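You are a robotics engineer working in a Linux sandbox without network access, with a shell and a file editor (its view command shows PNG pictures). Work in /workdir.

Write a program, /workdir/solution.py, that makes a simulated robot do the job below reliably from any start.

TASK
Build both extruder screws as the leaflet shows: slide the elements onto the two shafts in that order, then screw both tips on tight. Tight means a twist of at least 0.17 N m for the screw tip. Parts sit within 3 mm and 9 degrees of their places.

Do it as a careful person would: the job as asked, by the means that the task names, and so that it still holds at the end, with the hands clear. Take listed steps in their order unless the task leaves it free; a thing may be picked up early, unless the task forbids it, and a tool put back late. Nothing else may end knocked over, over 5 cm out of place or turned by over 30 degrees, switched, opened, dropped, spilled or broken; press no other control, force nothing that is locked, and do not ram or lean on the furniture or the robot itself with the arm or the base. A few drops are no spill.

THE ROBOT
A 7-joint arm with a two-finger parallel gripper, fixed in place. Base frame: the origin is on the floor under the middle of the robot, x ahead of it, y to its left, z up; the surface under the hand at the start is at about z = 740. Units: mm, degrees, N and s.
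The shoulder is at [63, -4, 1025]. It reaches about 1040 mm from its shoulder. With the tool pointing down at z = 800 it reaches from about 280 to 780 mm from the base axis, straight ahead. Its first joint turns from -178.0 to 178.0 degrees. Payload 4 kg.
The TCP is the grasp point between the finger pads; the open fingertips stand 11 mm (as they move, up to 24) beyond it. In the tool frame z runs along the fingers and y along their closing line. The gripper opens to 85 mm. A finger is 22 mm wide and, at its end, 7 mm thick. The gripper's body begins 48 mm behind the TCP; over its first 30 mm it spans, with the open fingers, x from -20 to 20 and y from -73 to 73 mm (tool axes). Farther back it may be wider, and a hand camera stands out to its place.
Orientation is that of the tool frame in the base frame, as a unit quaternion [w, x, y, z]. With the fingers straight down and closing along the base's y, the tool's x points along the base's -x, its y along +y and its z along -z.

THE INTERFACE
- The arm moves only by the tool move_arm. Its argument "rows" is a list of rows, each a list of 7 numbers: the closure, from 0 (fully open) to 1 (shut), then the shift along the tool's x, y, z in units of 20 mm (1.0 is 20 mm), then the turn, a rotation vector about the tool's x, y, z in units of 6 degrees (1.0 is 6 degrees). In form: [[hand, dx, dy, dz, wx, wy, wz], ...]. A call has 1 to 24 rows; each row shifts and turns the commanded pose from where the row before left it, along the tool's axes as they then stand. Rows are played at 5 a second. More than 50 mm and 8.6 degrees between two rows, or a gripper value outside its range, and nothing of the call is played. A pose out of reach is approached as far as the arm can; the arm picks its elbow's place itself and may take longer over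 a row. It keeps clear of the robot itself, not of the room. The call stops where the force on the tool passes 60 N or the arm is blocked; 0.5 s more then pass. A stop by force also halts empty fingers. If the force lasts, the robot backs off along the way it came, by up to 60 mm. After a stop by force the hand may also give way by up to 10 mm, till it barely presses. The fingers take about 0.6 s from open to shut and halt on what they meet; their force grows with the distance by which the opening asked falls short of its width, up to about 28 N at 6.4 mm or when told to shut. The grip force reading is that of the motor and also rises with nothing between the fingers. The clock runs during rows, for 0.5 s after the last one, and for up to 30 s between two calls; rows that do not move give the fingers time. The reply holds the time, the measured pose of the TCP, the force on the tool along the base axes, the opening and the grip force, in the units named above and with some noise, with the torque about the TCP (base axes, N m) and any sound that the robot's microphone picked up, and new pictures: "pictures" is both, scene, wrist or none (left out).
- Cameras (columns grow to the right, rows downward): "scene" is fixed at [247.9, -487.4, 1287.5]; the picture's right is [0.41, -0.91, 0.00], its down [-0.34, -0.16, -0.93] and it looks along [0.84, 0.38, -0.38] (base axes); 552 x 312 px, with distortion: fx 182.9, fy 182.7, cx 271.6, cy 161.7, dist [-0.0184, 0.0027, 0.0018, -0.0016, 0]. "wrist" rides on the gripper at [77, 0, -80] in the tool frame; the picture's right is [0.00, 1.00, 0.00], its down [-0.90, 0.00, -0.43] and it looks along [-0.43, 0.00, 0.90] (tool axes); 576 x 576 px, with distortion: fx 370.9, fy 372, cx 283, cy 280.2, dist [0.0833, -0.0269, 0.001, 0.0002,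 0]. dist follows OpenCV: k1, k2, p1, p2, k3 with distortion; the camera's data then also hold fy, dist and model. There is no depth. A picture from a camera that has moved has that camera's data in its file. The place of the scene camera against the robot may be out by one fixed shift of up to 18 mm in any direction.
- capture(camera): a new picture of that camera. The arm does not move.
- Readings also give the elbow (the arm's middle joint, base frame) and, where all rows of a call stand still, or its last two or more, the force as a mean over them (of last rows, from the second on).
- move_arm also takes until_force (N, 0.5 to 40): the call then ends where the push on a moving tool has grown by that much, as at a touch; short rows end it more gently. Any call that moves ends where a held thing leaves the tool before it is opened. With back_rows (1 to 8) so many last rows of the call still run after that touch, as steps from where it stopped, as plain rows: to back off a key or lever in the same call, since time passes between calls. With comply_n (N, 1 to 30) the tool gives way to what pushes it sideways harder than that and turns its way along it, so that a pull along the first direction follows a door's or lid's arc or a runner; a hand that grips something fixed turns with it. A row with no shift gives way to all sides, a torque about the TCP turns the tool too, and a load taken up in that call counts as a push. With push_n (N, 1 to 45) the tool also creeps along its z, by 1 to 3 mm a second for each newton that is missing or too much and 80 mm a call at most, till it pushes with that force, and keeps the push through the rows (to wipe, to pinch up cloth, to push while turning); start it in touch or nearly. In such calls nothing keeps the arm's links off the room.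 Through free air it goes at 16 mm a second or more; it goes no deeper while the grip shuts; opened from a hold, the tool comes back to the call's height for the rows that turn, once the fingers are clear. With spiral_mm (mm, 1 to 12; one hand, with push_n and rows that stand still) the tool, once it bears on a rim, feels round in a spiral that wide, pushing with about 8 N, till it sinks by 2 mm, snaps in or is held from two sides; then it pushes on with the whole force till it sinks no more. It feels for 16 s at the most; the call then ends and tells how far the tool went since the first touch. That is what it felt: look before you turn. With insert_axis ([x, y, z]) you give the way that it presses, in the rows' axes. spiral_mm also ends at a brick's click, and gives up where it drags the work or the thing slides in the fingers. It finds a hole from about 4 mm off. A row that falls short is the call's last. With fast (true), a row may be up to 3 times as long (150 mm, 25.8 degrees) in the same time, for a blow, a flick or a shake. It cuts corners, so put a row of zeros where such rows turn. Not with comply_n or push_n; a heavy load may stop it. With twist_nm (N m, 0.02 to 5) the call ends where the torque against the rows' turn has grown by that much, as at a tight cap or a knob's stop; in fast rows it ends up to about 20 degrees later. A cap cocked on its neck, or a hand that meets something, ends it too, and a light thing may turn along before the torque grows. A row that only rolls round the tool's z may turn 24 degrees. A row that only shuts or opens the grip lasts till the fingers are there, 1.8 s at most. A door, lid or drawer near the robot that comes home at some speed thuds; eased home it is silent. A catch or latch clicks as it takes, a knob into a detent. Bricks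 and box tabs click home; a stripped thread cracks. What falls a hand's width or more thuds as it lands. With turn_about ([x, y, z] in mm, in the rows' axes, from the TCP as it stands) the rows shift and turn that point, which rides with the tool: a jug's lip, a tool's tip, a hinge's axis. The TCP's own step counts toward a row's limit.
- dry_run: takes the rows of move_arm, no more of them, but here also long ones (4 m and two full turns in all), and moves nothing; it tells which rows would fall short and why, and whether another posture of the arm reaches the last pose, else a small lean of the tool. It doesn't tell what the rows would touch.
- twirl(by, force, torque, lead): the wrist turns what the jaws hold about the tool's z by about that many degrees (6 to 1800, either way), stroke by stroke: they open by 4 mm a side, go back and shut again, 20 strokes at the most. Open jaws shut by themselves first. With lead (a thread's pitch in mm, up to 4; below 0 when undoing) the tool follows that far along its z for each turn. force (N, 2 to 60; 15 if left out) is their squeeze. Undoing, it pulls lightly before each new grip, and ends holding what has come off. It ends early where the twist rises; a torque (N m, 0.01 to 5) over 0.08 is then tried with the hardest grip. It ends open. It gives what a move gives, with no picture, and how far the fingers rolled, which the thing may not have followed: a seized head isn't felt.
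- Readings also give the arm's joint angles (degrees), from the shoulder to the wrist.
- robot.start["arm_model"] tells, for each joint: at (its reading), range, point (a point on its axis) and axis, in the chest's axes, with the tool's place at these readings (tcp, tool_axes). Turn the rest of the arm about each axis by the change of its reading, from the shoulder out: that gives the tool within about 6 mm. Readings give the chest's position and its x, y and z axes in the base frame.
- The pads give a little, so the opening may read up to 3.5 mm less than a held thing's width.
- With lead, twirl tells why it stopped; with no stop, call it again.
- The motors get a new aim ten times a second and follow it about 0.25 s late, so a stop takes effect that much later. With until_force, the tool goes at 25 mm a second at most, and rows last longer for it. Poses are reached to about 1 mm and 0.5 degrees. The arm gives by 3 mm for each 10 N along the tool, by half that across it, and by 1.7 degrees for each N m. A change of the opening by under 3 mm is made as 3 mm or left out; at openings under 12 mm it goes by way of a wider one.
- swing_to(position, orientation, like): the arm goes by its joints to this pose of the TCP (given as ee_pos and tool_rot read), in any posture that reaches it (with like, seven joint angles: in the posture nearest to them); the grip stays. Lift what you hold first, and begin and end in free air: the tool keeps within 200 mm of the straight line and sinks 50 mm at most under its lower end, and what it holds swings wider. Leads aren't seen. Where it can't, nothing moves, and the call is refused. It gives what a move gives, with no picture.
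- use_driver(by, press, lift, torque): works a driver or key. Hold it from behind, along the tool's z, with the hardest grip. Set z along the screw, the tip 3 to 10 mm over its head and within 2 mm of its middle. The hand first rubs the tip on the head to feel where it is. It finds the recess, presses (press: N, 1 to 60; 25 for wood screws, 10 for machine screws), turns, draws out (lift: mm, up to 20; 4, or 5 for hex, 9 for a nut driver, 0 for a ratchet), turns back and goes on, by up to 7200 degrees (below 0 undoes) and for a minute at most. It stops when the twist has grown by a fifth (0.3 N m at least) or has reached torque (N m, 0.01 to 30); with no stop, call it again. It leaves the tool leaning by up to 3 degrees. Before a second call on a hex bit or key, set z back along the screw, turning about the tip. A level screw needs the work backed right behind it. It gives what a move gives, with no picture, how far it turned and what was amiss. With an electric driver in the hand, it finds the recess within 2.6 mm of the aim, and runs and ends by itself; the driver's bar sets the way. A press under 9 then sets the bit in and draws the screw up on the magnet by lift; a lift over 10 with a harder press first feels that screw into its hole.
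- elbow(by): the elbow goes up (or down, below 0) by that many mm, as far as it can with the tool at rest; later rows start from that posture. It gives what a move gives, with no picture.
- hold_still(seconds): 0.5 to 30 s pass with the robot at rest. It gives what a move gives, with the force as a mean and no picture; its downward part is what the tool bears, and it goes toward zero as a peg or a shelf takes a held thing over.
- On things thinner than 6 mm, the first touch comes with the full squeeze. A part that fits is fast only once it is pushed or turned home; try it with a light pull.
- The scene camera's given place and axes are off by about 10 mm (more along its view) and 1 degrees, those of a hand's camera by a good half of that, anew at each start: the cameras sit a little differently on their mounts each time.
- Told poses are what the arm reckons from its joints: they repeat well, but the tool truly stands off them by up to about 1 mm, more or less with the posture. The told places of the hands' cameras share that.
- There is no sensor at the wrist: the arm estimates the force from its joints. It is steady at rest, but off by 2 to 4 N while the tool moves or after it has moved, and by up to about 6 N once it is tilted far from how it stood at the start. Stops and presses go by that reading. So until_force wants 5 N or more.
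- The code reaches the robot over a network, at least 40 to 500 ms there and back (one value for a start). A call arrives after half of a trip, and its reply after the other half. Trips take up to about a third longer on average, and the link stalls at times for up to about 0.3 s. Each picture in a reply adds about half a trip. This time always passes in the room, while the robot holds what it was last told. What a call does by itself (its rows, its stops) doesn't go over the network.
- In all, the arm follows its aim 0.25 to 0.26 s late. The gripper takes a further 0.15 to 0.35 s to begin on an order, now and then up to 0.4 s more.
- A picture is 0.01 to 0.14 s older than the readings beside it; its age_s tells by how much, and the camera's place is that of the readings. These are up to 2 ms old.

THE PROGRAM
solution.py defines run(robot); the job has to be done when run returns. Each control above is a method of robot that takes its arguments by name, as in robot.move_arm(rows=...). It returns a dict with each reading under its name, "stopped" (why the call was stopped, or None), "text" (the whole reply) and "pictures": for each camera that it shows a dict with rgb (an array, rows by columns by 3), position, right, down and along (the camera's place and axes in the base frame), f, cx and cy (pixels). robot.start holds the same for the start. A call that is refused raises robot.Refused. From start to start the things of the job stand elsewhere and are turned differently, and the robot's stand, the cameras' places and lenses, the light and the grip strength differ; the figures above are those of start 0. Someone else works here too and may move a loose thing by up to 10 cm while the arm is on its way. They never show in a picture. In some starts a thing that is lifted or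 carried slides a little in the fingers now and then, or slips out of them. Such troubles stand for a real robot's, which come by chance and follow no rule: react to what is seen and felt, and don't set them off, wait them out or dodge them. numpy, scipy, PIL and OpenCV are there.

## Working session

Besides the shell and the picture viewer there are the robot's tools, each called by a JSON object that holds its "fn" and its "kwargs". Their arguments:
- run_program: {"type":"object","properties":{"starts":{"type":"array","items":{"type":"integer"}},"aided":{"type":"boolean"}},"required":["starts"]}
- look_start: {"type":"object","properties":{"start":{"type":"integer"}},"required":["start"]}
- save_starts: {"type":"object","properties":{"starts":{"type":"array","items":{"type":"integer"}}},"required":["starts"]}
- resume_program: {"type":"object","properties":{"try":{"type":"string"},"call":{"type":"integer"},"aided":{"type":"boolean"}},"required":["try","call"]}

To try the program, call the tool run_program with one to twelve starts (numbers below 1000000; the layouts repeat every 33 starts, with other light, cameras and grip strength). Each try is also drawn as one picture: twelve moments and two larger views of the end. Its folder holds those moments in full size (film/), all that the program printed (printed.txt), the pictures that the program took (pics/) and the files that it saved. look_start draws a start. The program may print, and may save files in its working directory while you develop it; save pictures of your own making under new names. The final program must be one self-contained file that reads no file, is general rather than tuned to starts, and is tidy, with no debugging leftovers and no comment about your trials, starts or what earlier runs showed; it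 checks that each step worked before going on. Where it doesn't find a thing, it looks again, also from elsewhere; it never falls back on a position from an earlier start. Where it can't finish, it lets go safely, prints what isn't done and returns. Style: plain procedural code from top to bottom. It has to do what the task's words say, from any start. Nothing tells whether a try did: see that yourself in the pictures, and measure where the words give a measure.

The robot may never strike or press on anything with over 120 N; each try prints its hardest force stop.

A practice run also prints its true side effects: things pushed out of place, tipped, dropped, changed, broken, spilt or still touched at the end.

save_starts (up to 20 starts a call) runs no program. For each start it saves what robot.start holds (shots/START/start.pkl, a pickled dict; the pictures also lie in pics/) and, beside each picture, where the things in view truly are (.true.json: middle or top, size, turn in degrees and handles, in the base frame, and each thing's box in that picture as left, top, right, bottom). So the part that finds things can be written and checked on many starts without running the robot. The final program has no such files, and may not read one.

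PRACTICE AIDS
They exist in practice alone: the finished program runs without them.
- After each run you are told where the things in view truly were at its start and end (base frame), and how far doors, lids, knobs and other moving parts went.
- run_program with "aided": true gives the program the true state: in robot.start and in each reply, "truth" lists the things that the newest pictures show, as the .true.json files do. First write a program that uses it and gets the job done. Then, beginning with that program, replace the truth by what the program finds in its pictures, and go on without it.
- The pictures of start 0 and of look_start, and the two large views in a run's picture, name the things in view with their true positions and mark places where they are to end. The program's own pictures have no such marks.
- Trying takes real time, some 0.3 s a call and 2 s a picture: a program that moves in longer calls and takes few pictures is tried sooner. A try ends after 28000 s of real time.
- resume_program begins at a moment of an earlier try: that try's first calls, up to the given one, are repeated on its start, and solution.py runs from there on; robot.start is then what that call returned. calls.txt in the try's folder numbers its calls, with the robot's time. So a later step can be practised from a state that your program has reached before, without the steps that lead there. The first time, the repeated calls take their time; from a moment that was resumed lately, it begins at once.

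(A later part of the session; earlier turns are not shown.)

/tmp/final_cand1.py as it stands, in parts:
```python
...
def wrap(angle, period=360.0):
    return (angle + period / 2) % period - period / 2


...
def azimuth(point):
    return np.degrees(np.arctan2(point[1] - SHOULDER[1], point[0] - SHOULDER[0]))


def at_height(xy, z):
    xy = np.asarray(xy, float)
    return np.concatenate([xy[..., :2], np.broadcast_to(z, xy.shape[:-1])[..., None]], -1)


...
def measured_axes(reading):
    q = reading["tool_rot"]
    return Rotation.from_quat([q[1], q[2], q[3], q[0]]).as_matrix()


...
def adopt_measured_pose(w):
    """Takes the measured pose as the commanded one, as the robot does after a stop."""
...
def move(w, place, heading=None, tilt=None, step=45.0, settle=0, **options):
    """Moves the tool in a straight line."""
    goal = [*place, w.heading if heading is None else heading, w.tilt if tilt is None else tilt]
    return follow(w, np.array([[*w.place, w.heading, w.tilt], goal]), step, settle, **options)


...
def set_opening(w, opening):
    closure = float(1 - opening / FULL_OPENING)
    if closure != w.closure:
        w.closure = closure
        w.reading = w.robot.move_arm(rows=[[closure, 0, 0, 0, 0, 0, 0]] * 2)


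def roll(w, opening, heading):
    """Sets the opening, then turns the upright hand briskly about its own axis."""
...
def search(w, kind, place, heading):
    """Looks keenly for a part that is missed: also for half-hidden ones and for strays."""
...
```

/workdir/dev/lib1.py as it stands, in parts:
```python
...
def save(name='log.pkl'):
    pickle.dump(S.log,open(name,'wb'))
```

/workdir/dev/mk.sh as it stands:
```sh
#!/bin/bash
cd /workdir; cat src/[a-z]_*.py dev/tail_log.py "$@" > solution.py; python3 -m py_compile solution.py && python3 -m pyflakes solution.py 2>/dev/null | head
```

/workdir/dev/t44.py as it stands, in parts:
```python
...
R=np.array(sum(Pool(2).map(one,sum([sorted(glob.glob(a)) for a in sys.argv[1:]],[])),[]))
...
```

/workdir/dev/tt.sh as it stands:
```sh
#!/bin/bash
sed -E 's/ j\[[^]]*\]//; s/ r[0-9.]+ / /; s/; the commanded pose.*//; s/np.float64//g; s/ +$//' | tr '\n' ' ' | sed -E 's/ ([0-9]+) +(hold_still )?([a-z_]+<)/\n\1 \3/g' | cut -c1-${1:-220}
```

```bash
cd /workdir && grep -A1 -E "^(3[0-3][0-9]) " runs/041_start130/trace.txt | grep -v '^--' | sed -E 's/j\[[^]]*\]//; s/r[0-9.]+ //' | cut -c1-190 | head -80
```

```text
300  lower<start_thread t565.0 [590.1, 94.2, 955.2] h90 t-0 F[0.5, 0.9, -0.4] Tz0.22 w23.8 g20.3  {'until_force': 8} stopped in row 10: the force on the tool changed by as much as was asked;
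      tip [(97.0, 943.0)]
301  start_thread<screw_tip t570.0 [590.1, 95.4, 954.1] h-70 t-0 F[-2.9, 0.6, 2.7] Tz-0.01 w23.8 g20.0    
      tip [(-57.0, 942.0)]
302 hold_still holds_against_pull<start_thread t571.1 [590.1, 95.4, 954.1] h-70 t-0 F[-2.8, 0.6, 2.4] Tz-0.01 w23.8 g19.6  {'seconds': 0.5}  
      tip [(-57.0, 942.0)]
303  holds_against_pull<start_thread t572.3 [590.1, 95.4, 954.2] h-70 t-0 F[-0.5, 1.4, -7.1] Tz-0.02 w23.8 g19.6    
      tip [(-57.0, 942.0)]
304  holds_against_pull<start_thread t573.5 [590.1, 95.4, 954.1] h-70 t-0 F[-2.7, 0.8, 2.2] Tz-0.05 w23.8 g19.9    
      tip [(-57.0, 942.0)]
305  roll<regrip_tip t578.5 [589.9, 93.9, 953.2] h130 t0 F[1.1, -1.9, -0.9] Tz0.03 w36.7 g0.1    
306  regrip_tip<turn_tip t579.3 [589.8, 95.8, 950.5] h130 t0 F[-0.4, -2.5, 0.3] Tz0.11 w36.7 g0.0    
      tip [(-57.0, 942.0)]
307  roll<turn_tip t584.0 [589.9, 95.0, 949.6] h-110 t0 F[1.5, -5.5, -0.7] Tz0.13 w23.8 g19.7    
      tip [(63.0, 941.0)]
308  roll<regrip_tip t589.6 [589.8, 95.4, 950.4] h130 t0 F[-0.2, -1.4, -0.6] Tz-0.04 w37.1 g0.1    
309  regrip_tip<turn_tip t590.4 [590.0, 95.3, 950.9] h130 t0 F[-0.6, -1.8, -0.2] Tz-0.03 w37.1 g0.0    
      tip [(62.0, 941.0)]
310  roll<turn_tip t595.0 [590.1, 95.2, 950.1] h-110 t0 F[-0.9, -3.7, 0.3] Tz0.07 w23.8 g19.6    
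      tip [(-180.0, 940.0)]
311  roll<regrip_tip t599.8 [589.8, 94.8, 950.9] h130 t-0 F[-0.2, -0.6, 0.3] Tz0.09 w36.7 g0.1    
312  regrip_tip<turn_tip t600.5 [589.8, 95.0, 950.6] h130 t-0 F[0.1, -0.5, 0.3] Tz0.1 w36.7 g0.1    
      tip [(-180.0, 940.0)]
313  roll<turn_tip t605.4 [590.1, 95.0, 949.9] h-110 t0 F[0.9, -6.0, -0.9] Tz0.13 w23.8 g19.7    
      tip [(-63.0, 940.0)]
314  roll<regrip_tip t610.3 [590.0, 94.7, 950.8] h130 t0 F[-0.7, -1.1, -0.3] Tz0.09 w36.7 g0.0    
315  regrip_tip<turn_tip t611.1 [589.9, 95.0, 950.8] h130 t0 F[-0.7, -1.1, -0.2] Tz0.1 w36.7 g0.1    
      tip [(-62.0, 940.0)]
316  roll<turn_tip t615.9 [590.0, 94.9, 949.9] h-110 t0 F[-0.8, -3.1, 0.6] Tz0.06 w23.8 g20.4    
      tip [(56.0, 939.0)]
317  roll<regrip_tip t620.4 [590.0, 95.5, 950.4] h130 t0 F[-1.2, -1.8, -1.1] Tz0.06 w36.7 g0.3    
318  regrip_tip<turn_tip t621.2 [590.1, 95.5, 950.4] h130 t-0 F[-1.2, -2.5, -1.4] Tz0.09 w36.7 g0.1    
      tip [(56.0, 939.0)]
319  roll<turn_tip t625.9 [589.9, 95.0, 949.9] h-110 t0 F[1.1, -3.6, -0.5] Tz0.02 w23.8 g20.0    
      tip [(176.0, 938.0)]
320  roll<regrip_tip t630.8 [589.8, 94.8, 950.0] h130 t0 F[0.7, -1.5, -1.8] Tz0.16 w36.7 g0.0    
321  regrip_tip<turn_tip t631.6 [589.7, 95.1, 950.3] h130 t0 F[0.6, -1.6, -1.9] Tz0.15 w36.7 g0.0    
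      tip [(176.0, 938.0)]
322  roll<turn_tip t636.3 [590.2, 95.4, 951.4] h-110 t0 F[0.0, -1.5, -0.3] Tz0.07 w24.2 g20.1    
      tip [(99.0, 938.0)]
323  roll<regrip_tip t641.1 [590.0, 95.4, 950.9] h130 t0 F[-1.2, -1.0, -1.0] Tz0.03 w37.1 g0.0    
324  regrip_tip<turn_tip t641.8 [590.0, 95.5, 950.6] h130 t0 F[-1.9, -1.8, -0.7] Tz0.04 w37.1 g0.0    
      tip [(99.0, 938.0)]
325  roll<turn_tip t646.9 [590.3, 95.8, 951.4] h-110 t0 F[0.0, -0.5, 0.6] Tz0.17 w24.2 g19.8    
      tip [(97.0, 938.0)]
326  roll<regrip_tip t651.8 [590.4, 95.5, 951.0] h130 t0 F[2.1, 0.2, -0.4] Tz0.09 w37.1 g0.1    
327  regrip_tip<turn_tip t652.5 [590.3, 95.7, 951.0] h130 t0 F[2.4, 0.2, -0.4] Tz0.08 w37.1 g0.0    
      tip [(97.0, 938.0)]
328  roll<turn_tip t657.3 [590.3, 96.0, 951.4] h-110 t0 F[-1.1, -1.6, 0.5] Tz0.15 w24.2 g19.6    
      tip [(96.0, 938.0)]
329  roll<regrip_tip t661.6 [589.1, 96.2, 950.2] h60 t-0 F[-1.8, 0.4, -0.9] Tz0.13 w37.1 g0.0    
330  regrip_tip<turn_tip t662.4 [589.1, 96.2, 950.1] h60 t-0 F[-1.9, 0.4, -0.8] Tz0.13 w37.1 g0.1    
      tip [(96.0, 938.0)]
331  set_opening<turn_tip t663.8 [590.2, 95.6, 950.3] h60 t-0 F[1.0, -1.7, -0.8] Tz0.06 w24.2 g19.7    
      tip [(96.0, 938.0)]
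332  turn_tip<screw_tip t667.2 [589.4, 95.9, 950.1] h-40 t0 F[-0.6, -3.1, -1.3] Tz0.05 w23.8 g20.0    
      tip [(95.0, 938.0)]
333  roll<regrip_tip t670.2 [589.7, 96.1, 951.3] h60 t-0 F[1.8, -1.8, -1.0] Tz0.17 w36.7 g0.0    
334  regrip_tip<turn_tip t671.0 [589.8, 96.5, 950.2] h60 t-0 F[1.1, -0.9, -1.0] Tz0.19 w36.7 g0.0    
      tip [(95.0, 938.0)]
335  set_opening<turn_tip t672.4 [590.3, 95.8, 950.7] h60 t-0 F[3.1, -1.2, -1.0] Tz0.12 w24.2 g20.2    
      tip [(95.0, 938.0)]
336  turn_tip<screw_tip t676.8 [589.1, 95.5, 949.9] h-12 t0 F[-1.3, -2.4, -0.5] Tz0.09 w23.8 g19.8  {'twist_nm': 0.2} stopped in row 12: the torque grew by the amount asked; the commanded po
      tip [(94.0, 938.0)]
337  set_opening<feel_top t678.4 [589.1, 95.5, 949.9] h-12 t0 F[-1.8, -1.0, -0.8] Tz0.11 w36.7 g0.0    
      tip [(94.0, 938.0)]
338  rise<feel_top t680.0 [589.1, 94.1, 990.9] h-12 t0 F[0.5, -1.2, -2.1] Tz0.07 w36.7 g0.0    
      tip []
339  set_opening<feel_top t681.3 [589.0, 94.2, 990.9] h-12 t0 F[0.4, -1.1, -2.1] Tz0.06 w0.0 g15.9    
      tip []
```

```bash
cd /workdir && for f in $(grep -l "^pull" runs/*/printed.txt); do echo $f; cat $f | cut -c1-200; done; python3 - <<'EOF'
import glob,re,numpy as np
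# total rotation of the tip from the moment it is set on the shaft, against grip
out=[]
for r in sorted(glob.glob('runs/0[34]*/trace.txt')):
    L=open(r).read().split('\n'); cur=None
    for i,l in enumerate(L[:-1]):
        m=re.match(r'\s+tip \[\((\S+), (\S+)\)\]',L[i+1])
        if not m: continue
        yaw,z=float(m[1]),float(m[2])
        if 'lower<start_thread' in l: cur=dict(y=yaw,z0=z,tot=0,g=[],seq=[]); continue
        if cur is None: continue
        d=(cur['y']-yaw+20)%360-20; cur['tot']+=d; cur['y']=yaw
        if re.match(r'\d+  roll<turn_tip',l): cur['g'].append(float(re.search(r' g([\d.]+)',l)[1])); cur['seq'].append(int(cur['tot']))
        if 'feel_top' in l and cur['g']:
            out.append((np.median(cur['g']),cur['tot'],cur['z0'],z,cur['seq'][-4:],r[5:-10])); cur=None
for o in sorted(out)[::2]: print(o)
EOF
```

```text
runs/025_start15/printed.txt
pull 8 STOP 0.1 -0.2 23.6
pull 12 STOP 6.4 -1.9 23.6
pull 16 no 6.6 -12.4 23.6
pull 22 no 7.4 -12.4 23.6
pull 30 no 6.7 -13.4 23.6
slide 12 STOP 5.6 5.5 24.0
slide 20 no 9.7 -11.4 24.0
slide 30 no 8.5 -12.7 24.0
side 10 [688.1, 45.7, 950.4] [-2.3, -8.9, 1.4] 24.0 22.8
side 20 [688.3, 46.3, 950.0] [-3.5, -18.8, 1.8] 24.0 22.4
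side 28 [688.4, 46.6, 949.9] [-4.0, -26.7, 2.1] 24.0 22.6
side 34 [688.6, 46.8, 949.8] [-4.9, -33.1, 1.4] 24.0 23.0
(np.float64(19.5), 1441.0, 943.0, 938.0, [1368, 1438, 1439, 1440], '043_start323')
(np.float64(19.75), 1439.0, 943.0, 938.0, [1358, 1436, 1437, 1438], '043_start323')
(np.float64(20.75), 1441.0, 943.0, 938.0, [1363, 1437, 1438, 1440], '041_start127')
(np.float64(21.6), 1439.0, 943.0, 938.0, [1364, 1435, 1437, 1438], '042_start213')
(np.float64(21.799999999999997), 1442.0, 943.0, 938.0, [1366, 1438, 1440, 1441], '043_start327')
(np.float64(21.85), 1453.0, 943.0, 938.0, [1351, 1448, 1451, 1452], '042_start209')
(np.float64(21.95), 1442.0, 943.0, 938.0, [1365, 1438, 1440, 1441], '044_start327')
(np.float64(22.7), 1444.0, 943.0, 938.0, [1349, 1439, 1441, 1442], '044_start332')
(np.float64(23.7), 1443.0, 943.0, 938.0, [1363, 1440, 1441, 1442], '045_start333')
(np.float64(23.85), 1441.0, 943.0, 938.0, [1348, 1437, 1439, 1440], '042_start215')
(np.float64(23.9), 1443.0, 943.0, 938.0, [1348, 1439, 1441, 1442], '044_start333')
(np.float64(24.55), 1446.0, 943.0, 938.0, [1367, 1441, 1443, 1444], '041_start121')
(np.float64(24.700000000000003), 1448.0, 943.0, 938.0, [1364, 1443, 1445, 1447], '043_start7')
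(np.float64(24.75), 1445.0, 943.0, 938.0, [1365, 1442, 1444, 1445], '041_start115')
(np.float64(24.75), 1446.0, 943.0, 938.0, [1354, 1442, 1444, 1445], '041_start109')
(np.float64(24.799999999999997), 1447.0, 943.0, 938.0, [1361, 1443, 1445, 1446], '041_start109')
(np.float64(24.85), 1445.0, 943.0, 938.0, [1440, 1442, 1443, 1444], '047_start348')
(np.float64(25.7), 1443.0, 943.0, 938.0, [1363, 1439, 1441, 1442], '041_start103')
(np.float64(25.75), 1444.0, 943.0, 938.0, [1359, 1441, 1442, 1444], '041_start103')
(np.float64(25.799999999999997), 1445.0, 943.0, 938.0, [1366, 1442, 1443, 1444], '041_start101')
(np.float64(26.700000000000003), 1449.0, 943.0, 938.0, [1362, 1445, 1447, 1448], '045_start344')
(np.float64(27.6), 1484.0, 943.0, 938.0, [1354, 1473, 1479, 1482], '043_start30')
(np.float64(27.7), 1446.0, 943.0, 938.0, [1369, 1443, 1444, 1445], '043_start321')
(np.float64(27.8), 1448.0, 943.0, 938.0, [1358, 1444, 1445, 1447], '042_start201')
(np.float64(27.9), 1446.0, 943.0, 938.0, [1369, 1442, 1443, 1445], '045_start342')
(np.float64(28.65), 1454.0, 943.0, 938.0, [1449, 1450, 1452, 1453], '047_start351')
(np.float64(28.75), 1442.0, 943.0, 938.0, [1367, 1438, 1439, 1441], '045_start343')
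(np.float64(28.85), 1446.0, 943.0, 938.0, [1360, 1442, 1444, 1445], '045_start343')
(np.float64(28.85), 1472.0, 943.0, 938.0, [1209, 1446, 1468, 1471], '046_start354')
(np.float64(29.0), 1504.0, 943.0, 938.0, [1496, 1499, 1501, 1504], '047_start354')
(np.float64(29.6), 1466.0, 943.0, 938.0, [1367, 1460, 1463, 1464], '044_start339')
(np.float64(30.7), 1450.0, 943.0, 938.0, [1367, 1447, 1449, 1450], '043_start318')
(np.float64(30.95), 1446.0, 943.0, 938.0, [1353, 1443, 1444, 1445], '042_start210')
(np.float64(31.5), 1450.0, 943.0, 938.0, [1366, 1446, 1448, 1449], '042_start216')
(np.float64(31.65), 1469.0, 943.0, 938.0, [1361, 1464, 1466, 1468], '041_start106')
(np.float64(31.95), 1472.0, 943.0, 938.0, [1364, 1468, 1470, 1471], '042_start204')
(np.float64(33.75), 1506.0, 943.0, 938.0, [1369, 1495, 1500, 1505], '043_start320')
(np.float64(33.8), 1452.0, 943.0, 938.0, [1366, 1447, 1449, 1451], '044_start334')
(np.float64(34.7), 1452.0, 943.0, 938.0, [1354, 1448, 1450, 1451], '043_start330')
(np.float64(35.650000000000006), 1449.0, 943.0, 938.0, [1353, 1445, 1447, 1448], '044_start324')
(np.float64(35.7), 1455.0, 943.0, 938.0, [1449, 1451, 1453, 1454], '047_start355')
(np.float64(35.8), 1454.0, 943.0, 938.0, [1359, 1450, 1452, 1453], '046_start355')
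(np.float64(36.25), 1453.0, 943.0, 938.0, [1354, 1449, 1451, 1452], '046_start357')
(np.float64(36.7), 1455.0, 943.0, 938.0, [1351, 1451, 1453, 1454], '041_start124')
(np.float64(36.75), 1455.0, 943.0, 938.0, [1366, 1450, 1452, 1454], '045_start337')
(np.float64(36.849999999999994), 1454.0, 943.0, 938.0, [1352, 1449, 1452, 1453], '044_start337')
(np.float64(37.9), 1451.0, 943.0, 938.0, [1367, 1448, 1449, 1450], '046_start352')
(np.float64(38.75), 1450.0, 943.0, 938.0, [1198, 1435, 1447, 1448], '046_start356')
(np.float64(39.6), 1456.0, 943.0, 938.0, [1362, 1452, 1454, 1455], '042_start206')
(np.float64(39.7), 1453.0, 943.0, 938.0, [1365, 1449, 1451, 1452], '041_start112')
(np.float64(39.75), 1454.0, 943.0, 938.0, [1355, 1450, 1452, 1453], '041_start112')
(np.float64(39.849999999999994), 1457.0, 943.0, 938.0, [1358, 1452, 1454, 1455], '042_start206')
(np.float64(39.9), 1478.0, 943.0, 938.0, [1365, 1473, 1475, 1477], '042_start207')
(np.float64(40.75), 1454.0, 943.0, 938.0, [1354, 1449, 1451, 1452], '042_start198')
(np.float64(40.8), 1483.0, 943.0, 938.0, [1369, 1478, 1480, 1482], '045_start341')
(np.float64(40.85), 1482.0, 943.0, 938.0, [1365, 1478, 1480, 1482], '045_start341')
(np.float64(40.9), 1456.0, 943.0, 938.0, [1368, 1451, 1453, 1454], '042_start198')
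(np.float64(41.7), 1455.0, 943.0, 938.0, [1367, 1450, 1452, 1454], '041_start100')
(np.float64(41.8), 1455.0, 943.0, 938.0, [1367, 1451, 1453, 1455], '042_start212')
(np.float64(41.849999999999994), 1457.0, 943.0, 938.0, [1362, 1452, 1454, 1456], '043_start326')
(np.float64(41.9), 1526.0, 943.0, 937.0, [1359, 1519, 1523, 1526], '045_start346')
(np.float64(42.0), 1459.0, 943.0, 938.0, [1366, 1454, 1456, 1457], '043_start326')
(np.float64(42.8), 1456.0, 943.0, 938.0, [1368, 1451, 1453, 1455], '046_start353')
(np.float64(43.150000000000006), 1487.0, 943.0, 938.0, [1364, 1482, 1485, 1486], '045_start349')
```

```bash
cd /workdir && grep -A1 -E "^(3[1-3][0-9]) " runs/046_start353/trace.txt | grep -v '^--' | sed -E 's/j\[[^]]*\]//; s/r[0-9.]+ //' | cut -c1-150 | sed -n 10,36p
cat > dev/e_tw1.py <<'EOF'
def _run(robot):
    w = SimpleNamespace(robot=robot, reading=robot.start, closure=1-37/85)
    adopt_measured_pose(w); w.reading=robot.hold_still(seconds=.5)
    tip=lambda: min([t for t in robot.truth if t['name']=='screw tip'],key=lambda t:np.linalg.norm(np.array(t['centre'])-w.place))
    xy=np.array(tip()['centre'][:2]); az=azimuth(xy); P=at_height(xy,950.5)
    def tz(): r=robot.hold_still(seconds=.5); w.reading=r; return r['ft_torque'][2]
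    def mh(): R=measured_axes(w.reading); return np.degrees(np.arctan2(R[0,1],-R[1,1]))
    set_opening(w,37)
    for rep in range(2):
        move(w,P,az+100,0.); o=[]
        for j in range(12): move(w,P,w.heading-6); o.append(w.reading['ft_torque'][2])
        print('open sweep',o)
    print('tip',tip()['yaw'])
    for rep in range(3):
        set_opening(w,37); move(w,P,az+100,0.); set_opening(w,0)
        if rep==0: move(w,P,w.heading-35)
        for j in range(14 if rep==0 else 11):
            move(w,P,w.heading-6); a0=w.reading['ft_torque'][2]; a=tz(); y=tip()['yaw']; lag=wrap(mh()-w.heading); set_opening(w,37); b=tz(); y2=tip()['yaw']; set_opening(w,0)
            print('yaw %d/%d  Tz %.2f %.2f open %.2f diff %.2f lag %.1f'%(y,y2,a0,a,b,a-b,lag))
        move(w,P,w.heading+45); print('undone',tip()['yaw'])
EOF
dev/mk.sh dev/e_tw1.py
```

```text
      tip [(75.0, 941.0)]
316  roll<turn_tip t630.2 [481.8, -352.5, 950.4] h-160 t0 F[-6.4, -0.9, -0.4] Tz0.05 w23.8 g42.5    
      tip [(-167.0, 940.0)]
317  roll<regrip_tip t636.1 [484.3, -350.3, 950.0] h81 t-0 F[-1.0, -0.3, 0.1] Tz-0.26 w36.7 g0.1    
318  regrip_tip<turn_tip t637.1 [484.6, -350.0, 950.3] h81 t-0 F[-1.4, -0.4, 0.1] Tz-0.23 w36.7 g0.0    
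      tip [(-167.0, 940.0)]
319  roll<turn_tip t642.1 [482.7, -352.0, 950.1] h-160 t1 F[-6.7, -2.3, -0.9] Tz-0.13 w23.8 g43.0    
      tip [(-49.0, 939.0)]
320  roll<regrip_tip t648.0 [484.3, -349.7, 951.3] h81 t-0 F[-3.0, 1.5, 0.9] Tz-0.06 w36.7 g0.0    
321  regrip_tip<turn_tip t648.9 [484.3, -349.6, 950.8] h80 t-0 F[-1.9, 0.8, 0.6] Tz-0.08 w36.7 g0.1    
      tip [(-49.0, 939.0)]
322  roll<turn_tip t653.8 [482.3, -352.2, 950.3] h-160 t-0 F[-8.0, -1.0, -1.1] Tz-0.18 w23.8 g42.9    
      tip [(69.0, 939.0)]
323  roll<regrip_tip t659.7 [485.0, -350.0, 950.4] h80 t-0 F[-2.7, 0.9, -0.7] Tz-0.01 w37.4 g0.2    
324  regrip_tip<turn_tip t660.6 [485.1, -349.7, 950.6] h80 t-0 F[-2.7, 0.8, -0.7] Tz-0.01 w37.4 g0.0    
      tip [(68.0, 938.0)]
325  roll<turn_tip t665.7 [482.8, -351.8, 950.2] h-159 t0 F[-7.5, -2.6, -0.8] Tz0.24 w23.8 g42.4    
      tip [(-168.0, 938.0)]
326  roll<regrip_tip t671.4 [485.1, -349.8, 950.7] h81 t-0 F[-1.7, 0.2, -0.1] Tz-0.18 w36.7 g0.0    
327  regrip_tip<turn_tip t672.3 [484.6, -349.6, 950.9] h81 t-0 F[-2.3, 0.9, -1.6] Tz-0.1 w36.7 g0.2    
      tip [(-168.0, 938.0)]
328  roll<turn_tip t677.4 [486.2, -350.6, 951.8] h-159 t0 F[-1.1, -0.2, -0.9] Tz0.08 w23.8 g42.5    
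      tip [(-171.0, 938.0)]
329  roll<regrip_tip t682.4 [483.9, -349.3, 950.3] h81 t-0 F[-1.2, 0.4, 0.8] Tz-0.17 w37.4 g0.1    
330  regrip_tip<turn_tip t683.3 [484.4, -349.7, 950.4] h81 t-0 F[-3.6, 0.8, 1.4] Tz-0.15 w37.4 g0.2    
      tip [(-171.0, 938.0)]
331  roll<turn_tip t688.4 [486.2, -350.6, 951.6] h-159 t0 F[-1.1, -2.2, -0.8] Tz0.21 w23.8 g43.1    
```

{"fn": "resume_program", "kwargs": {"try": "046_start353", "call": 324, "aided": true}}

```text
start 353: the program ran to its end; ended at 943 s after 219 calls; force stops 0; side effects: ext tip0 is still touched; picture: runs/050_start353/film.png
truly, at the start (base frame, mm): conveying element middle [456.0, -62.0, 753.0], turned 149.0 degrees; kneading block middle [653.0, -400.0, 750.0], turned 27.0 degrees; reverse element middle [558.0, -131.0, 747.0], turned -119.0 degrees; conveying element middle [612.0, -180.0, 753.0], turned -86.0 degrees; mixing element middle [337.0, -185.0, 748.0], turned -178.0 degrees; kneading block middle [687.0, -293.0, 750.0], turned 140.0 degrees; conveying element middle [400.0, -331.0, 753.0], turned 49.0 degrees; conveying element middle [396.0, -526.0, 753.0], turned -7.0 degrees; kneading block middle [554.0, -506.0, 750.0], turned -71.0 degrees; reverse element middle [267.0, -315.0, 747.0], turned -120.0 degrees; conveying element middle [328.0, -341.0, 753.0], turned -119.0 degrees; mixing element middle [242.0, -697.0, 748.0], turned 63.0 degrees; kneading block middle [414.0, -624.0, 750.0], turned -179.0 degrees; conveying element middle [576.0, -397.0, 753.0], turned -79.0 degrees; screw tip middle [526.0, -230.0, 754.0], turned 133.0 degrees; screw tip middle [465.0, -456.0, 754.0], turned -59.0 degrees
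truly, at the end (base frame, mm): conveying element middle [485.0, -350.0, 911.0], turned -135.0 degrees; kneading block middle [421.0, -414.0, 888.0], turned 45.0 degrees; reverse element middle [484.0, -350.0, 829.0], turned -135.0 degrees; conveying element middle [421.0, -414.0, 789.0], turned -135.0 degrees; mixing element middle [421.0, -414.0, 870.0], turned -75.0 degrees; kneading block middle [484.0, -350.0, 888.0], turned 45.0 degrees; conveying element middle [421.0, -414.0, 911.0], turned 45.0 degrees; conveying element middle [421.0, -414.0, 849.0], turned 45.0 degrees; kneading block middle [484.0, -350.0, 812.0], turned -135.0 degrees; conveying element middle [484.0, -350.0, 849.0], turned -135.0 degrees; mixing element middle [484.0, -350.0, 870.0], turned 105.0 degrees; kneading block middle [421.0, -414.0, 812.0], turned -135.0 degrees; conveying element middle [484.0, -350.0, 789.0], turned -134.0 degrees; screw tip middle [484.0, -350.0, 938.0], turned -43.0 degrees; screw tip middle [465.0, -456.0, 754.0], turned -59.0 degrees; leaflet middle [619.0, -651.0, 873.0], turned -136.0 degrees
open sweep [-0.09, -0.25, -0.13, -0.06, -0.18, -0.08, -0.06, -0.09, -0.02, -0.08, -0.11, -0.07]
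open sweep [-0.08, -0.09, -0.15, -0.11, -0.11, -0.11, -0.03, -0.11, -0.11, -0.03, -0.15, -0.07]
tip 68.0
yaw 28/28  Tz -0.11 -0.14 open -0.13 diff -0.01 lag 0.3
yaw 22/22  Tz -0.13 -0.13 open -0.15 diff 0.02 lag 0.1
yaw 16/16  Tz -0.09 -0.11 open -0.09 diff -0.02 lag 0.1
yaw 10/10  Tz -0.07 -0.09 open -0.02 diff -0.07 lag 0.1
yaw 5/5  Tz -0.03 -0.06 open -0.08 diff 0.02 lag 0.2
yaw -1/-1  Tz 0.00 0.00 open -0.11 diff 0.11 lag 0.1
yaw -7/-7  Tz -0.08 -0.07 open 0.01 diff -0.08 lag 0.1
yaw -13/-13  Tz -0.06 -0.08 open -0.09 diff 0.01 lag -0.1
yaw -18/-18  Tz -0.12 -0.15 open -0.14 diff -0.01 lag 0.3
yaw -24/-24  Tz -0.18 -0.21 open -0.13 diff -0.08 lag 0.1
yaw -30/-30  Tz -0.17 -0.21 open -0.12 diff -0.09 lag 0.3
yaw -36/-36  Tz -0.11 -0.13 open -0.10 diff -0.03 lag 0.1
yaw -42/-42  Tz 0.12 0.11 open -0.01 diff 0.12 lag 0.1
yaw -47/-47  Tz -0.02 -0.08 open -0.09 diff 0.01 lag 0.0
undone -2.0
yaw -8/-8  Tz -0.11 -0.07 open -0.08 diff 0.01 lag 0.1
yaw -14/-14  Tz -0.09 -0.07 open -0.12 diff 0.05 lag 0.1
yaw -20/-20  Tz -0.13 -0.14 open -0.04 diff -0.10 lag 0.2
yaw -26/-26  Tz -0.11 -0.13 open -0.13 diff 0.00 lag 0.4
yaw -32/-32  Tz -0.15 -0.14 open -0.13 diff -0.01 lag 0.3
yaw -38/-39  Tz -0.12 -0.12 open -0.08 diff -0.04 lag 0.6
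yaw -44/-44  Tz -0.12 -0.13 open -0.11 diff -0.02 lag 0.2
yaw -51/-51  Tz -0.07 -0.06 open -0.06 diff 0.00 lag -0.1
yaw -57/-57  Tz -0.01 0.01 open -0.05 diff 0.06 lag 0.1
yaw -63/-63  Tz -0.03 -0.02 open -0.11 diff 0.09 lag 0.1
yaw -69/-69  Tz -0.19 -0.17 open -0.18 diff 0.01 lag 0.3
undone -24.0
yaw -30/-30  Tz -0.10 -0.15 open -0.08 diff -0.07 lag 0.3
yaw -35/-35  Tz -0.03 -0.06 open -0.11 diff 0.05 lag 0.3
yaw -41/-41  Tz -0.05 -0.07 open -0.07 diff 0.00 lag 0.2
yaw -47/-47  Tz -0.08 -0.12 open -0.09 diff -0.03 lag 0.2
yaw -53/-53  Tz 0.00 -0.02 open -0.07 diff 0.05 lag 0.3
yaw -59/-59  Tz -0.12 -0.14 open -0.16 diff 0.02 lag 0.2
yaw -64/-65  Tz -0.10 -0.09 open -0.02 diff -0.07 lag 0.4
yaw -70/-70  Tz -0.06 -0.06 open -0.16 diff 0.10 lag 0.2
yaw -76/-76  Tz -0.07 -0.08 open -0.12 diff 0.04 lag 0.3
yaw -82/-82  Tz -0.12 -0.12 open -0.13 diff 0.01 lag 0.2
yaw -87/-87  Tz -0.04 -0.08 open -0.04 diff -0.04 lag 0.4
undone -43.0
```

```bash
cd /workdir && cat > dev/e_tw1.py <<'EOF'
def _run(robot):
    w = SimpleNamespace(robot=robot, reading=robot.start, closure=1-37/85)
    adopt_measured_pose(w); w.reading=robot.hold_still(seconds=.5)
    tip=lambda: min([t for t in robot.truth if t['name']=='screw tip'],key=lambda t:np.linalg.norm(np.array(t['centre'])-w.place))
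    xy=np.array([484.4,-349.8]); az=azimuth(xy); P=at_height(xy,950.5)
    def mh(): R=measured_axes(w.reading); return np.degrees(np.arctan2(R[0,1],-R[1,1]))
    set_opening(w,37); move(w,P,az+120,0.); set_opening(w,0); move(w,P,w.heading-185); print(tip()['yaw'])
    D=[]
    for rep in range(8):
        set_opening(w,37); move(w,P,az+80-12*rep,0.); set_opening(w,0)
        for j in range(22):
            move(w,P,w.heading-3); D.append((rep,1,j,tip()['yaw'],w.reading['ft_torque'][2],wrap(mh()-w.heading)))
        for j in range(30):
            move(w,P,w.heading+3); D.append((rep,-1,j,tip()['yaw'],w.reading['ft_torque'][2],wrap(mh()-w.heading)))
            if -125<tip()['yaw']<0: break
    D=np.array(D); np.save('D.npy',D); D[:,3]=np.where(D[:,3]>0,D[:,3]-360,D[:,3])
    for s in (1,-1):
        for lo in range(-120,-185,-5):
            m=(D[:,1]==s)&(D[:,3]<=lo)&(D[:,3]>lo-5)
            if m.any(): print(s,lo,m.sum(),'Tz %.3f sd %.2f lag %.2f'%(D[m,4].mean(),D[m,4].std(),D[m,5].mean()))
    print(D[(D[:,1]==1)&(D[:,0]<2),3])
EOF
dev/mk.sh dev/e_tw1.py
```

```text
(no output)
```

{"fn": "resume_program", "kwargs": {"try": "046_start353", "call": 324, "aided": true}}

```text
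start 353: the program ran to its end; ended at 1006 s after 353 calls; force stops 0; side effects: ext tip0 is still touched; picture: runs/051_start353/film.png
truly, at the start (base frame, mm): conveying element middle [456.0, -62.0, 753.0], turned 149.0 degrees; kneading block middle [653.0, -400.0, 750.0], turned 27.0 degrees; reverse element middle [558.0, -131.0, 747.0], turned -119.0 degrees; conveying element middle [612.0, -180.0, 753.0], turned -86.0 degrees; mixing element middle [337.0, -185.0, 748.0], turned -178.0 degrees; kneading block middle [687.0, -293.0, 750.0], turned 140.0 degrees; conveying element middle [400.0, -331.0, 753.0], turned 49.0 degrees; conveying element middle [396.0, -526.0, 753.0], turned -7.0 degrees; kneading block middle [554.0, -506.0, 750.0], turned -71.0 degrees; reverse element middle [267.0, -315.0, 747.0], turned -120.0 degrees; conveying element middle [328.0, -341.0, 753.0], turned -119.0 degrees; mixing element middle [242.0, -697.0, 748.0], turned 63.0 degrees; kneading block middle [414.0, -624.0, 750.0], turned -179.0 degrees; conveying element middle [576.0, -397.0, 753.0], turned -79.0 degrees; screw tip middle [526.0, -230.0, 754.0], turned 133.0 degrees; screw tip middle [465.0, -456.0, 754.0], turned -59.0 degrees
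truly, at the end (base frame, mm): conveying element middle [484.0, -350.0, 911.0], turned -133.0 degrees; kneading block middle [421.0, -414.0, 888.0], turned 45.0 degrees; reverse element middle [484.0, -350.0, 829.0], turned -133.0 degrees; conveying element middle [421.0, -414.0, 789.0], turned -135.0 degrees; mixing element middle [421.0, -414.0, 870.0], turned -75.0 degrees; kneading block middle [484.0, -350.0, 888.0], turned 47.0 degrees; conveying element middle [421.0, -414.0, 911.0], turned 45.0 degrees; conveying element middle [421.0, -414.0, 849.0], turned 45.0 degrees; kneading block middle [484.0, -350.0, 812.0], turned -134.0 degrees; reverse element middle [421.0, -414.0, 829.0], turned -134.0 degrees; conveying element middle [484.0, -350.0, 849.0], turned -134.0 degrees; mixing element middle [484.0, -350.0, 870.0], turned 107.0 degrees; kneading block middle [421.0, -414.0, 812.0], turned -135.0 degrees; conveying element middle [484.0, -350.0, 789.0], turned -134.0 degrees; screw tip middle [484.0, -350.0, 938.0], turned -124.0 degrees; screw tip middle [465.0, -456.0, 754.0], turned -59.0 degrees
-118.0
1 -120 3 Tz -0.053 sd 0.04 lag 0.18
1 -125 11 Tz -0.021 sd 0.04 lag 0.27
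1 -130 15 Tz -0.001 sd 0.07 lag 0.30
1 -135 15 Tz 0.016 sd 0.06 lag 0.32
1 -140 14 Tz 0.059 sd 0.06 lag 0.35
1 -145 13 Tz 0.037 sd 0.08 lag 0.35
1 -150 21 Tz 0.040 sd 0.06 lag 0.43
1 -155 24 Tz 0.088 sd 0.05 lag 0.50
1 -160 27 Tz 0.124 sd 0.07 lag 0.58
1 -165 33 Tz 0.221 sd 0.10 lag 0.73
-1 -120 8 Tz -0.092 sd 0.06 lag -0.13
-1 -125 11 Tz -0.108 sd 0.05 lag -0.03
-1 -130 15 Tz -0.115 sd 0.06 lag -0.10
-1 -135 14 Tz -0.121 sd 0.06 lag -0.11
-1 -140 11 Tz -0.113 sd 0.07 lag -0.14
-1 -145 15 Tz -0.127 sd 0.06 lag -0.18
-1 -150 14 Tz -0.193 sd 0.06 lag -0.17
-1 -155 12 Tz -0.248 sd 0.05 lag -0.40
-1 -160 15 Tz -0.306 sd 0.08 lag -0.41
-1 -165 33 Tz -0.267 sd 0.09 lag -0.26
[-121. -124. -127. -130. -133. -136. -139. -142. -144. -147. -151. -153.
 -156. -159. -162. -163. -163. -163. -164. -164. -164. -164. -125. -128.
 -131. -133. -137. -139. -142. -145. -149. -151. -154. -154. -155. -155.
 -155. -156. -157. -159. -161. -163. -165. -167.]
```

```bash
cd /workdir && cat > dev/e_tw2.py <<'EOF'
def _run(robot):
    w = SimpleNamespace(robot=robot, reading=robot.start, closure=1-37/85)
    adopt_measured_pose(w); w.reading=robot.hold_still(seconds=.5)
    tip=lambda: min([t for t in robot.truth if t['name']=='screw tip'],key=lambda t:np.linalg.norm(np.array(t['centre'])-w.place))
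    top=lambda: min([t for t in robot.truth if t['name']=='conveying element'],key=lambda t:np.linalg.norm(np.array(t['centre'])-w.place))
    xy=np.array([590.,95.3]); az=azimuth(xy); P=at_height(xy,950.5)
    def back(h=60): roll(w,37,az+h); move(w,P,az+h,0.)
    def play(turns,**k):
        w.closure=1.0
        w.reading=robot.move_arm(rows=[[1.0,0,0,0,0,0,t/6] for t in turns],**k); adopt_measured_pose(w)
        return '%d(%d)%s'%(tip()['yaw'],top()['yaw'],'S' if w.reading['stopped'] else '')
    print('start',tip()['yaw'],top()['yaw'])
    for name,turns,k,n in [('slow',[0,0]+[3]*20,{},3),('plain',[0,0]+[22]*5,{},6),('jerky',[0,0]+[12,0]*10,{},4),('saw',[0,0]+[20,0,-5,0]*5,{},4),('fast',[0,0]+[24]*5,{'fast':True},3),('fastjerk',[0,0]+[24,0,0]*5,{'fast':True},3),('closing',[15]*8,{},4)]:
        o=[]
        for i in range(n):
            back()
            try: o.append(play(turns,**k))
            except robot.Refused as e: o.append(str(e)[:80])
        print(name,*o)
    back(); r=robot.twirl(by=200,torque=0.25,lead=1.25); print('twirl',tip()['yaw'],r['stopped'],r['text'].split('\n')[-3:])
EOF
dev/mk.sh dev/e_tw2.py
```

```text
(no output)
```

{"fn": "resume_program", "kwargs": {"try": "041_start130", "call": 324, "aided": true}}

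```text
start 130: the program ran to its end; ended at 865 s after 85 calls; force stops 0; side effects: none; picture: runs/052_start130/film.png
truly, at the start (base frame, mm): conveying element middle [417.0, 168.0, 753.0], turned 162.0 degrees; kneading block middle [499.0, 250.0, 750.0], turned -108.0 degrees; reverse element middle [596.0, 233.0, 747.0], turned -132.0 degrees; conveying element middle [749.0, 75.0, 753.0], turned -25.0 degrees; mixing element middle [676.0, 19.0, 748.0], turned -68.0 degrees; kneading block middle [727.0, 152.0, 750.0], turned -70.0 degrees; conveying element middle [704.0, 242.0, 753.0], turned -52.0 degrees; conveying element middle [398.0, 5.0, 753.0], turned 149.0 degrees; kneading block middle [383.0, -62.0, 750.0], turned 79.0 degrees; reverse element middle [723.0, -120.0, 747.0], turned 82.0 degrees; conveying element middle [479.0, 146.0, 753.0], turned -174.0 degrees; mixing element middle [716.0, -210.0, 748.0], turned 27.0 degrees; kneading block middle [438.0, -181.0, 750.0], turned -32.0 degrees; conveying element middle [580.0, -156.0, 753.0], turned 64.0 degrees; screw tip middle [694.0, 356.0, 754.0], turned -56.0 degrees; screw tip middle [671.0, -73.0, 754.0], turned -1.0 degrees
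truly, at the end (base frame, mm): conveying element middle [590.0, 95.0, 911.0], turned -96.0 degrees; kneading block middle [590.0, 95.0, 888.0], turned -95.0 degrees; reverse element middle [590.0, 95.0, 829.0], turned -93.0 degrees; conveying element middle [590.0, 95.0, 789.0], turned -91.0 degrees; mixing element middle [590.0, 5.0, 870.0], turned -90.0 degrees; kneading block middle [590.0, 95.0, 812.0], turned -92.0 degrees; conveying element middle [590.0, 5.0, 789.0], turned -89.0 degrees; conveying element middle [590.0, 6.0, 911.0], turned -90.0 degrees; kneading block middle [590.0, 5.0, 888.0], turned 90.0 degrees; reverse element middle [590.0, 5.0, 829.0], turned 90.0 degrees; conveying element middle [590.0, 5.0, 849.0], turned -90.0 degrees; mixing element middle [590.0, 95.0, 870.0], turned -34.0 degrees; kneading block middle [590.0, 5.0, 812.0], turned 91.0 degrees; conveying element middle [590.0, 95.0, 849.0], turned 87.0 degrees; screw tip middle [694.0, 356.0, 754.0], turned -56.0 degrees; screw tip middle [590.0, 95.0, 938.0], turned 89.0 degrees
start 99.0 -91.0
slow 97(-92) 96(-93) 95(-94)
plain 95(-94) 94(-94) 94(-94) 94(-95) 94(-95) 93(-95)
jerky 93(-95) 92(-96) 91(-96) 91(-96)
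saw 92(-95) 92(-95) 93(-94) 94(-94)
fast 93(-94) 93(-95) 92(-95)
fastjerk 91(-96) 91(-96) 90(-96)
closing 90(-96) 90(-96) 90(-96) 90(-96)
twirl 89.0 None ['chest axes: [[1.0, 0.0, 0.0], [0.0, 1.0, 0.0], [0.0, 0.0, 1.0]]', 'fingers rolled: 200.0', 'strokes: 2']
```

```bash
cd /workdir && cat > dev/e_tw3.py <<'EOF'
def _run(robot):
    w = SimpleNamespace(robot=robot, reading=robot.start, closure=1-37/85)
    adopt_measured_pose(w); w.reading=robot.hold_still(seconds=.5)
    tip=lambda: min([t for t in robot.truth if t['name']=='screw tip'],key=lambda t:np.linalg.norm(np.array(t['centre'])-w.place))
    top=lambda: min([t for t in robot.truth if t['name']=='conveying element'],key=lambda t:np.linalg.norm(np.array(t['centre'])-w.place))
    xy=np.array([590.,95.3]); az=azimuth(xy); P=at_height(xy,950.5)
    def back(h=60): roll(w,37,az+h); move(w,P,az+h,0.)
    def show(s): r=w.reading; print(s,'%d(%d)'%(tip()['yaw'],top()['yaw']),np.round(np.array(r['ee_pos'])-P,1),'F',np.round(np.array(r['ft_force'])@w.axes,1),'T',np.round(np.array(r['ft_torque'])@w.axes,2),'w',r['width'],'g',r['gripper_force'],(r['stopped'] or '')[:60])
    def rows(R,**k): w.reading=robot.move_arm(rows=R,**k)
    for i in range(3): back(); roll(w,0,az-60)
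    show('plain')
    # friction along z with a side load, in the grip
    for L in (0,25,45):
        back(0); set_opening(w,0); Y=w.axes[:,1]
        move(w,P+L*Y,step=5); show('side %d'%L)
        move(w,P+L*Y+[0,0,12],step=2); show('  pulled')
        move(w,P+L*Y+[0,0,15],step=2); show('  pulled')
        move(w,P+[0,0,5],step=5)
    # one pad, hand wide open
    for L in (15,30):
        set_opening(w,85); move(w,P-[0,0,12],az,0.); Y=w.axes[:,1]; Q=P-[0,0,12]+(30.5+L)*Y
        move(w,Q,step=4); show('one pad %d'%L)
        for dz in (6,12,16): move(w,Q+[0,0,dz],step=2); show('  pulled %d'%dz)
        move(w,P,step=5)
    # cocked about the tool's x
    for a in (3,6):
        back(50); set_opening(w,0)
        rows([[1,0,0,0,a/6,0,0]],turn_about=[0,0,20.5]); show('cocked %d'%a)
        axis=np.array([0,np.sin(np.radians(a)),np.cos(np.radians(a))])
        rows([[1,0,0,0,*(axis*8/6)]]*10,turn_about=[0,0,20.5]); show('  turned'); adopt_measured_pose(w)
        set_opening(w,37); move(w,P,az,0.)
EOF
dev/mk.sh dev/e_tw3.py
```

```text
(no output)
```

{"fn": "resume_program", "kwargs": {"try": "041_start130", "call": 324, "aided": true}}

```text
start 130: the program ran to its end; ended at 748 s after 58 calls; force stops 0; side effects: none; picture: runs/053_start130/film.png
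truly, at the start (base frame, mm): conveying element middle [417.0, 168.0, 753.0], turned 162.0 degrees; kneading block middle [499.0, 250.0, 750.0], turned -108.0 degrees; reverse element middle [596.0, 233.0, 747.0], turned -132.0 degrees; conveying element middle [749.0, 75.0, 753.0], turned -25.0 degrees; mixing element middle [676.0, 19.0, 748.0], turned -68.0 degrees; kneading block middle [727.0, 152.0, 750.0], turned -70.0 degrees; conveying element middle [704.0, 242.0, 753.0], turned -52.0 degrees; conveying element middle [398.0, 5.0, 753.0], turned 149.0 degrees; kneading block middle [383.0, -62.0, 750.0], turned 79.0 degrees; reverse element middle [723.0, -120.0, 747.0], turned 82.0 degrees; conveying element middle [479.0, 146.0, 753.0], turned -174.0 degrees; mixing element middle [716.0, -210.0, 748.0], turned 27.0 degrees; kneading block middle [438.0, -181.0, 750.0], turned -32.0 degrees; conveying element middle [580.0, -156.0, 753.0], turned 64.0 degrees; screw tip middle [694.0, 356.0, 754.0], turned -56.0 degrees; screw tip middle [671.0, -73.0, 754.0], turned -1.0 degrees
truly, at the end (base frame, mm): conveying element middle [590.0, 95.0, 911.0], turned -94.0 degrees; kneading block middle [590.0, 95.0, 888.0], turned -93.0 degrees; reverse element middle [590.0, 95.0, 829.0], turned -92.0 degrees; conveying element middle [590.0, 95.0, 789.0], turned -91.0 degrees; mixing element middle [590.0, 5.0, 870.0], turned -90.0 degrees; kneading block middle [590.0, 95.0, 812.0], turned -91.0 degrees; conveying element middle [590.0, 5.0, 789.0], turned -89.0 degrees; conveying element middle [590.0, 6.0, 911.0], turned -90.0 degrees; kneading block middle [590.0, 5.0, 888.0], turned 90.0 degrees; reverse element middle [590.0, 5.0, 829.0], turned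 90.0 degrees; conveying element middle [590.0, 5.0, 849.0], turned -90.0 degrees; mixing element middle [590.0, 95.0, 870.0], turned -32.0 degrees; kneading block middle [590.0, 5.0, 812.0], turned 91.0 degrees; conveying element middle [590.0, 95.0, 849.0], turned 88.0 degrees; screw tip middle [590.0, 95.0, 938.0], turned 94.0 degrees; leaflet middle [894.0, -42.0, 873.0], turned -89.0 degrees
plain 96(-93) [-1.1  1.5  0.6] F [-0.6  0.8 -1.6] T [ 0.11 -0.22 -0.09] w 24.2 g 20.1 
side 0 96(-93) [-0.7 -0.3 -0.3] F [-0.9  4.   0.7] T [ 0.17  0.18 -0.12] w 24.2 g 20.0 
  pulled 96(-93) [-1.1 -0.3  3.5] F [ 0.8  4.5 15.2] T [ 0.08  0.34 -0.02] w 24.2 g 19.3 
  pulled 96(-93) [-1.4 -0.4  6.1] F [ 0.6  5.5 15. ] T [ 0.2   0.26 -0.06] w 24.2 g 19.4 
side 25 96(-93) [ 0.1 -0.9 -0.5] F [ -0.2 -25.9   1.3] T [ 0.7  -0.05 -0.22] w 24.2 g 19.8 
  pulled 96(-93) [-0.5 -1.1  3.7] F [  1.8 -26.2  14.2] T [ 0.75 -0.02  0.02] w 23.8 g 19.8 
  pulled 96(-93) [-0.9 -1.1  6.9] F [ -1.8 -25.2  14.6] T [0.91 0.17 0.03] w 23.8 g 19.9 
side 45 96(-93) [ 0.5 -1.6 -0.2] F [ 0.3 -0.9  0.3] T [ 0.21 -0.07 -0.11] w 24.6 g 19.8 stopped in row 10: the arm was blocked; the commanded pose i
  pulled 96(-93) [ 0.9 -1.9  4.7] F [-0.6 -1.7  1.4] T [0.27 0.14 0.06] w 24.2 g 19.9 stopped in row 23: the arm was blocked; the commanded pose i
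  pulled 96(-93) [ 1.1 -1.8  5.6] F [-1.2 -2.3  1.4] T [ 0.22  0.1  -0.05] w 24.2 g 19.6 stopped in row 23: the arm was blocked; the commanded pose i
one pad 15 96(-93) [  5.5 -30.9 -12.5] F [ -0.8 -18.8   2.2] T [-0.11  0.   -0.09] w 85.4 g 1.2 
  pulled 6 96(-93) [  5.3 -30.9 -12. ] F [  0.3 -18.5   9. ] T [-0.33  0.01  0.  ] w 85.4 g 0.6 
  pulled 12 96(-93) [  4.7 -31.   -5.9] F [ -0.4 -16.7  11.6] T [-0.15  0.04  0.03] w 85.4 g 1.1 
  pulled 16 96(-93) [  5.9 -35.2   2.5] F [ -0.1 -12.2   5.7] T [ 0.65 -0.26 -0.09] w 85.0 g 1.4 
one pad 30 96(-90) [  6.2 -30.9 -13. ] F [ -2.4 -34.2   2.1] T [ 0.   -0.12 -0.24] w 85.4 g 0.8 
  pulled 6 96(-90) [  6.2 -30.9 -12.6] F [ -1.6 -34.    9.8] T [-0.3  -0.15 -0.22] w 85.4 g 0.8 
  pulled 12 96(-90) [  6.1 -30.8 -11.8] F [  1.5 -34.9  17.2] T [-0.71 -0.22 -0.08] w 85.4 g 1.0 
  pulled 16 96(-90) [  5.6 -30.9  -7.7] F [  1.9 -32.7  17.1] T [-0.39 -0.18 -0.04] w 85.4 g 1.2 
cocked 3 96(-93) [ 0.6 -0.8  0.4] F [ 0.4 -0.8  1.7] T [ 0.15  0.14 -0.06] w 24.2 g 19.8 
  turned 95(-93) [-0.8 -0.9  0.4] F [ 2.8 -1.6  2.4] T [-0.08  0.16 -0.17] w 24.2 g 19.8 
cocked 6 95(-93) [ 1.6 -1.6  0.1] F [-0.3 -3.9  1.4] T [-0.36  0.05 -0.06] w 24.6 g 19.4 
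  turned 94(-94) [ 0.4 -2.4  0.3] F [ 1.5  0.3 -0.1] T [0.01 0.03 0.04] w 24.6 g 20.0
```

```bash
cd /workdir && cat > dev/e_tw3.py <<'EOF'
def _run(robot):
    w = SimpleNamespace(robot=robot, reading=robot.start, closure=1-37/85)
    adopt_measured_pose(w); w.reading=robot.hold_still(seconds=.5)
    tip=lambda: min([t for t in robot.truth if t['name']=='screw tip'],key=lambda t:np.linalg.norm(np.array(t['centre'])-w.place))
    top=lambda: min([t for t in robot.truth if t['name']=='conveying element'],key=lambda t:np.linalg.norm(np.array(t['centre'])-w.place))
    xy=np.array([590.,95.3]); az=azimuth(xy); P=at_height(xy,950.5)
    def back(h=60): roll(w,37,az+h); move(w,P,az+h,0.)
    def show(s): r=w.reading; print(s,'%d(%d)'%(tip()['yaw'],top()['yaw']),np.round(np.array(r['ee_pos'])-P,1),'F',np.round(np.array(r['ft_force'])@measured_axes(r),1),'T',np.round(np.array(r['ft_torque'])@w.axes,2),'w',r['width'],'g',r['gripper_force'],(r['stopped'] or '')[:60])
    for i in range(3): back(); roll(w,0,az-60)
    show('plain')
    for zc in (963,961.5):
      for push in (0,8,16,24):
        set_opening(w,37); Q=at_height(xy,zc); move(w,Q,az+50,0.); set_opening(w,0); show('cone %.1f'%zc)
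        move(w,Q-[0,0,push],step=3); show('  push %d'%push)
        for j in range(2): move(w,w.place,w.heading-30); show('  turn')
        move(w,Q,step=5)
EOF
dev/mk.sh dev/e_tw3.py
```

```text
(no output)
```

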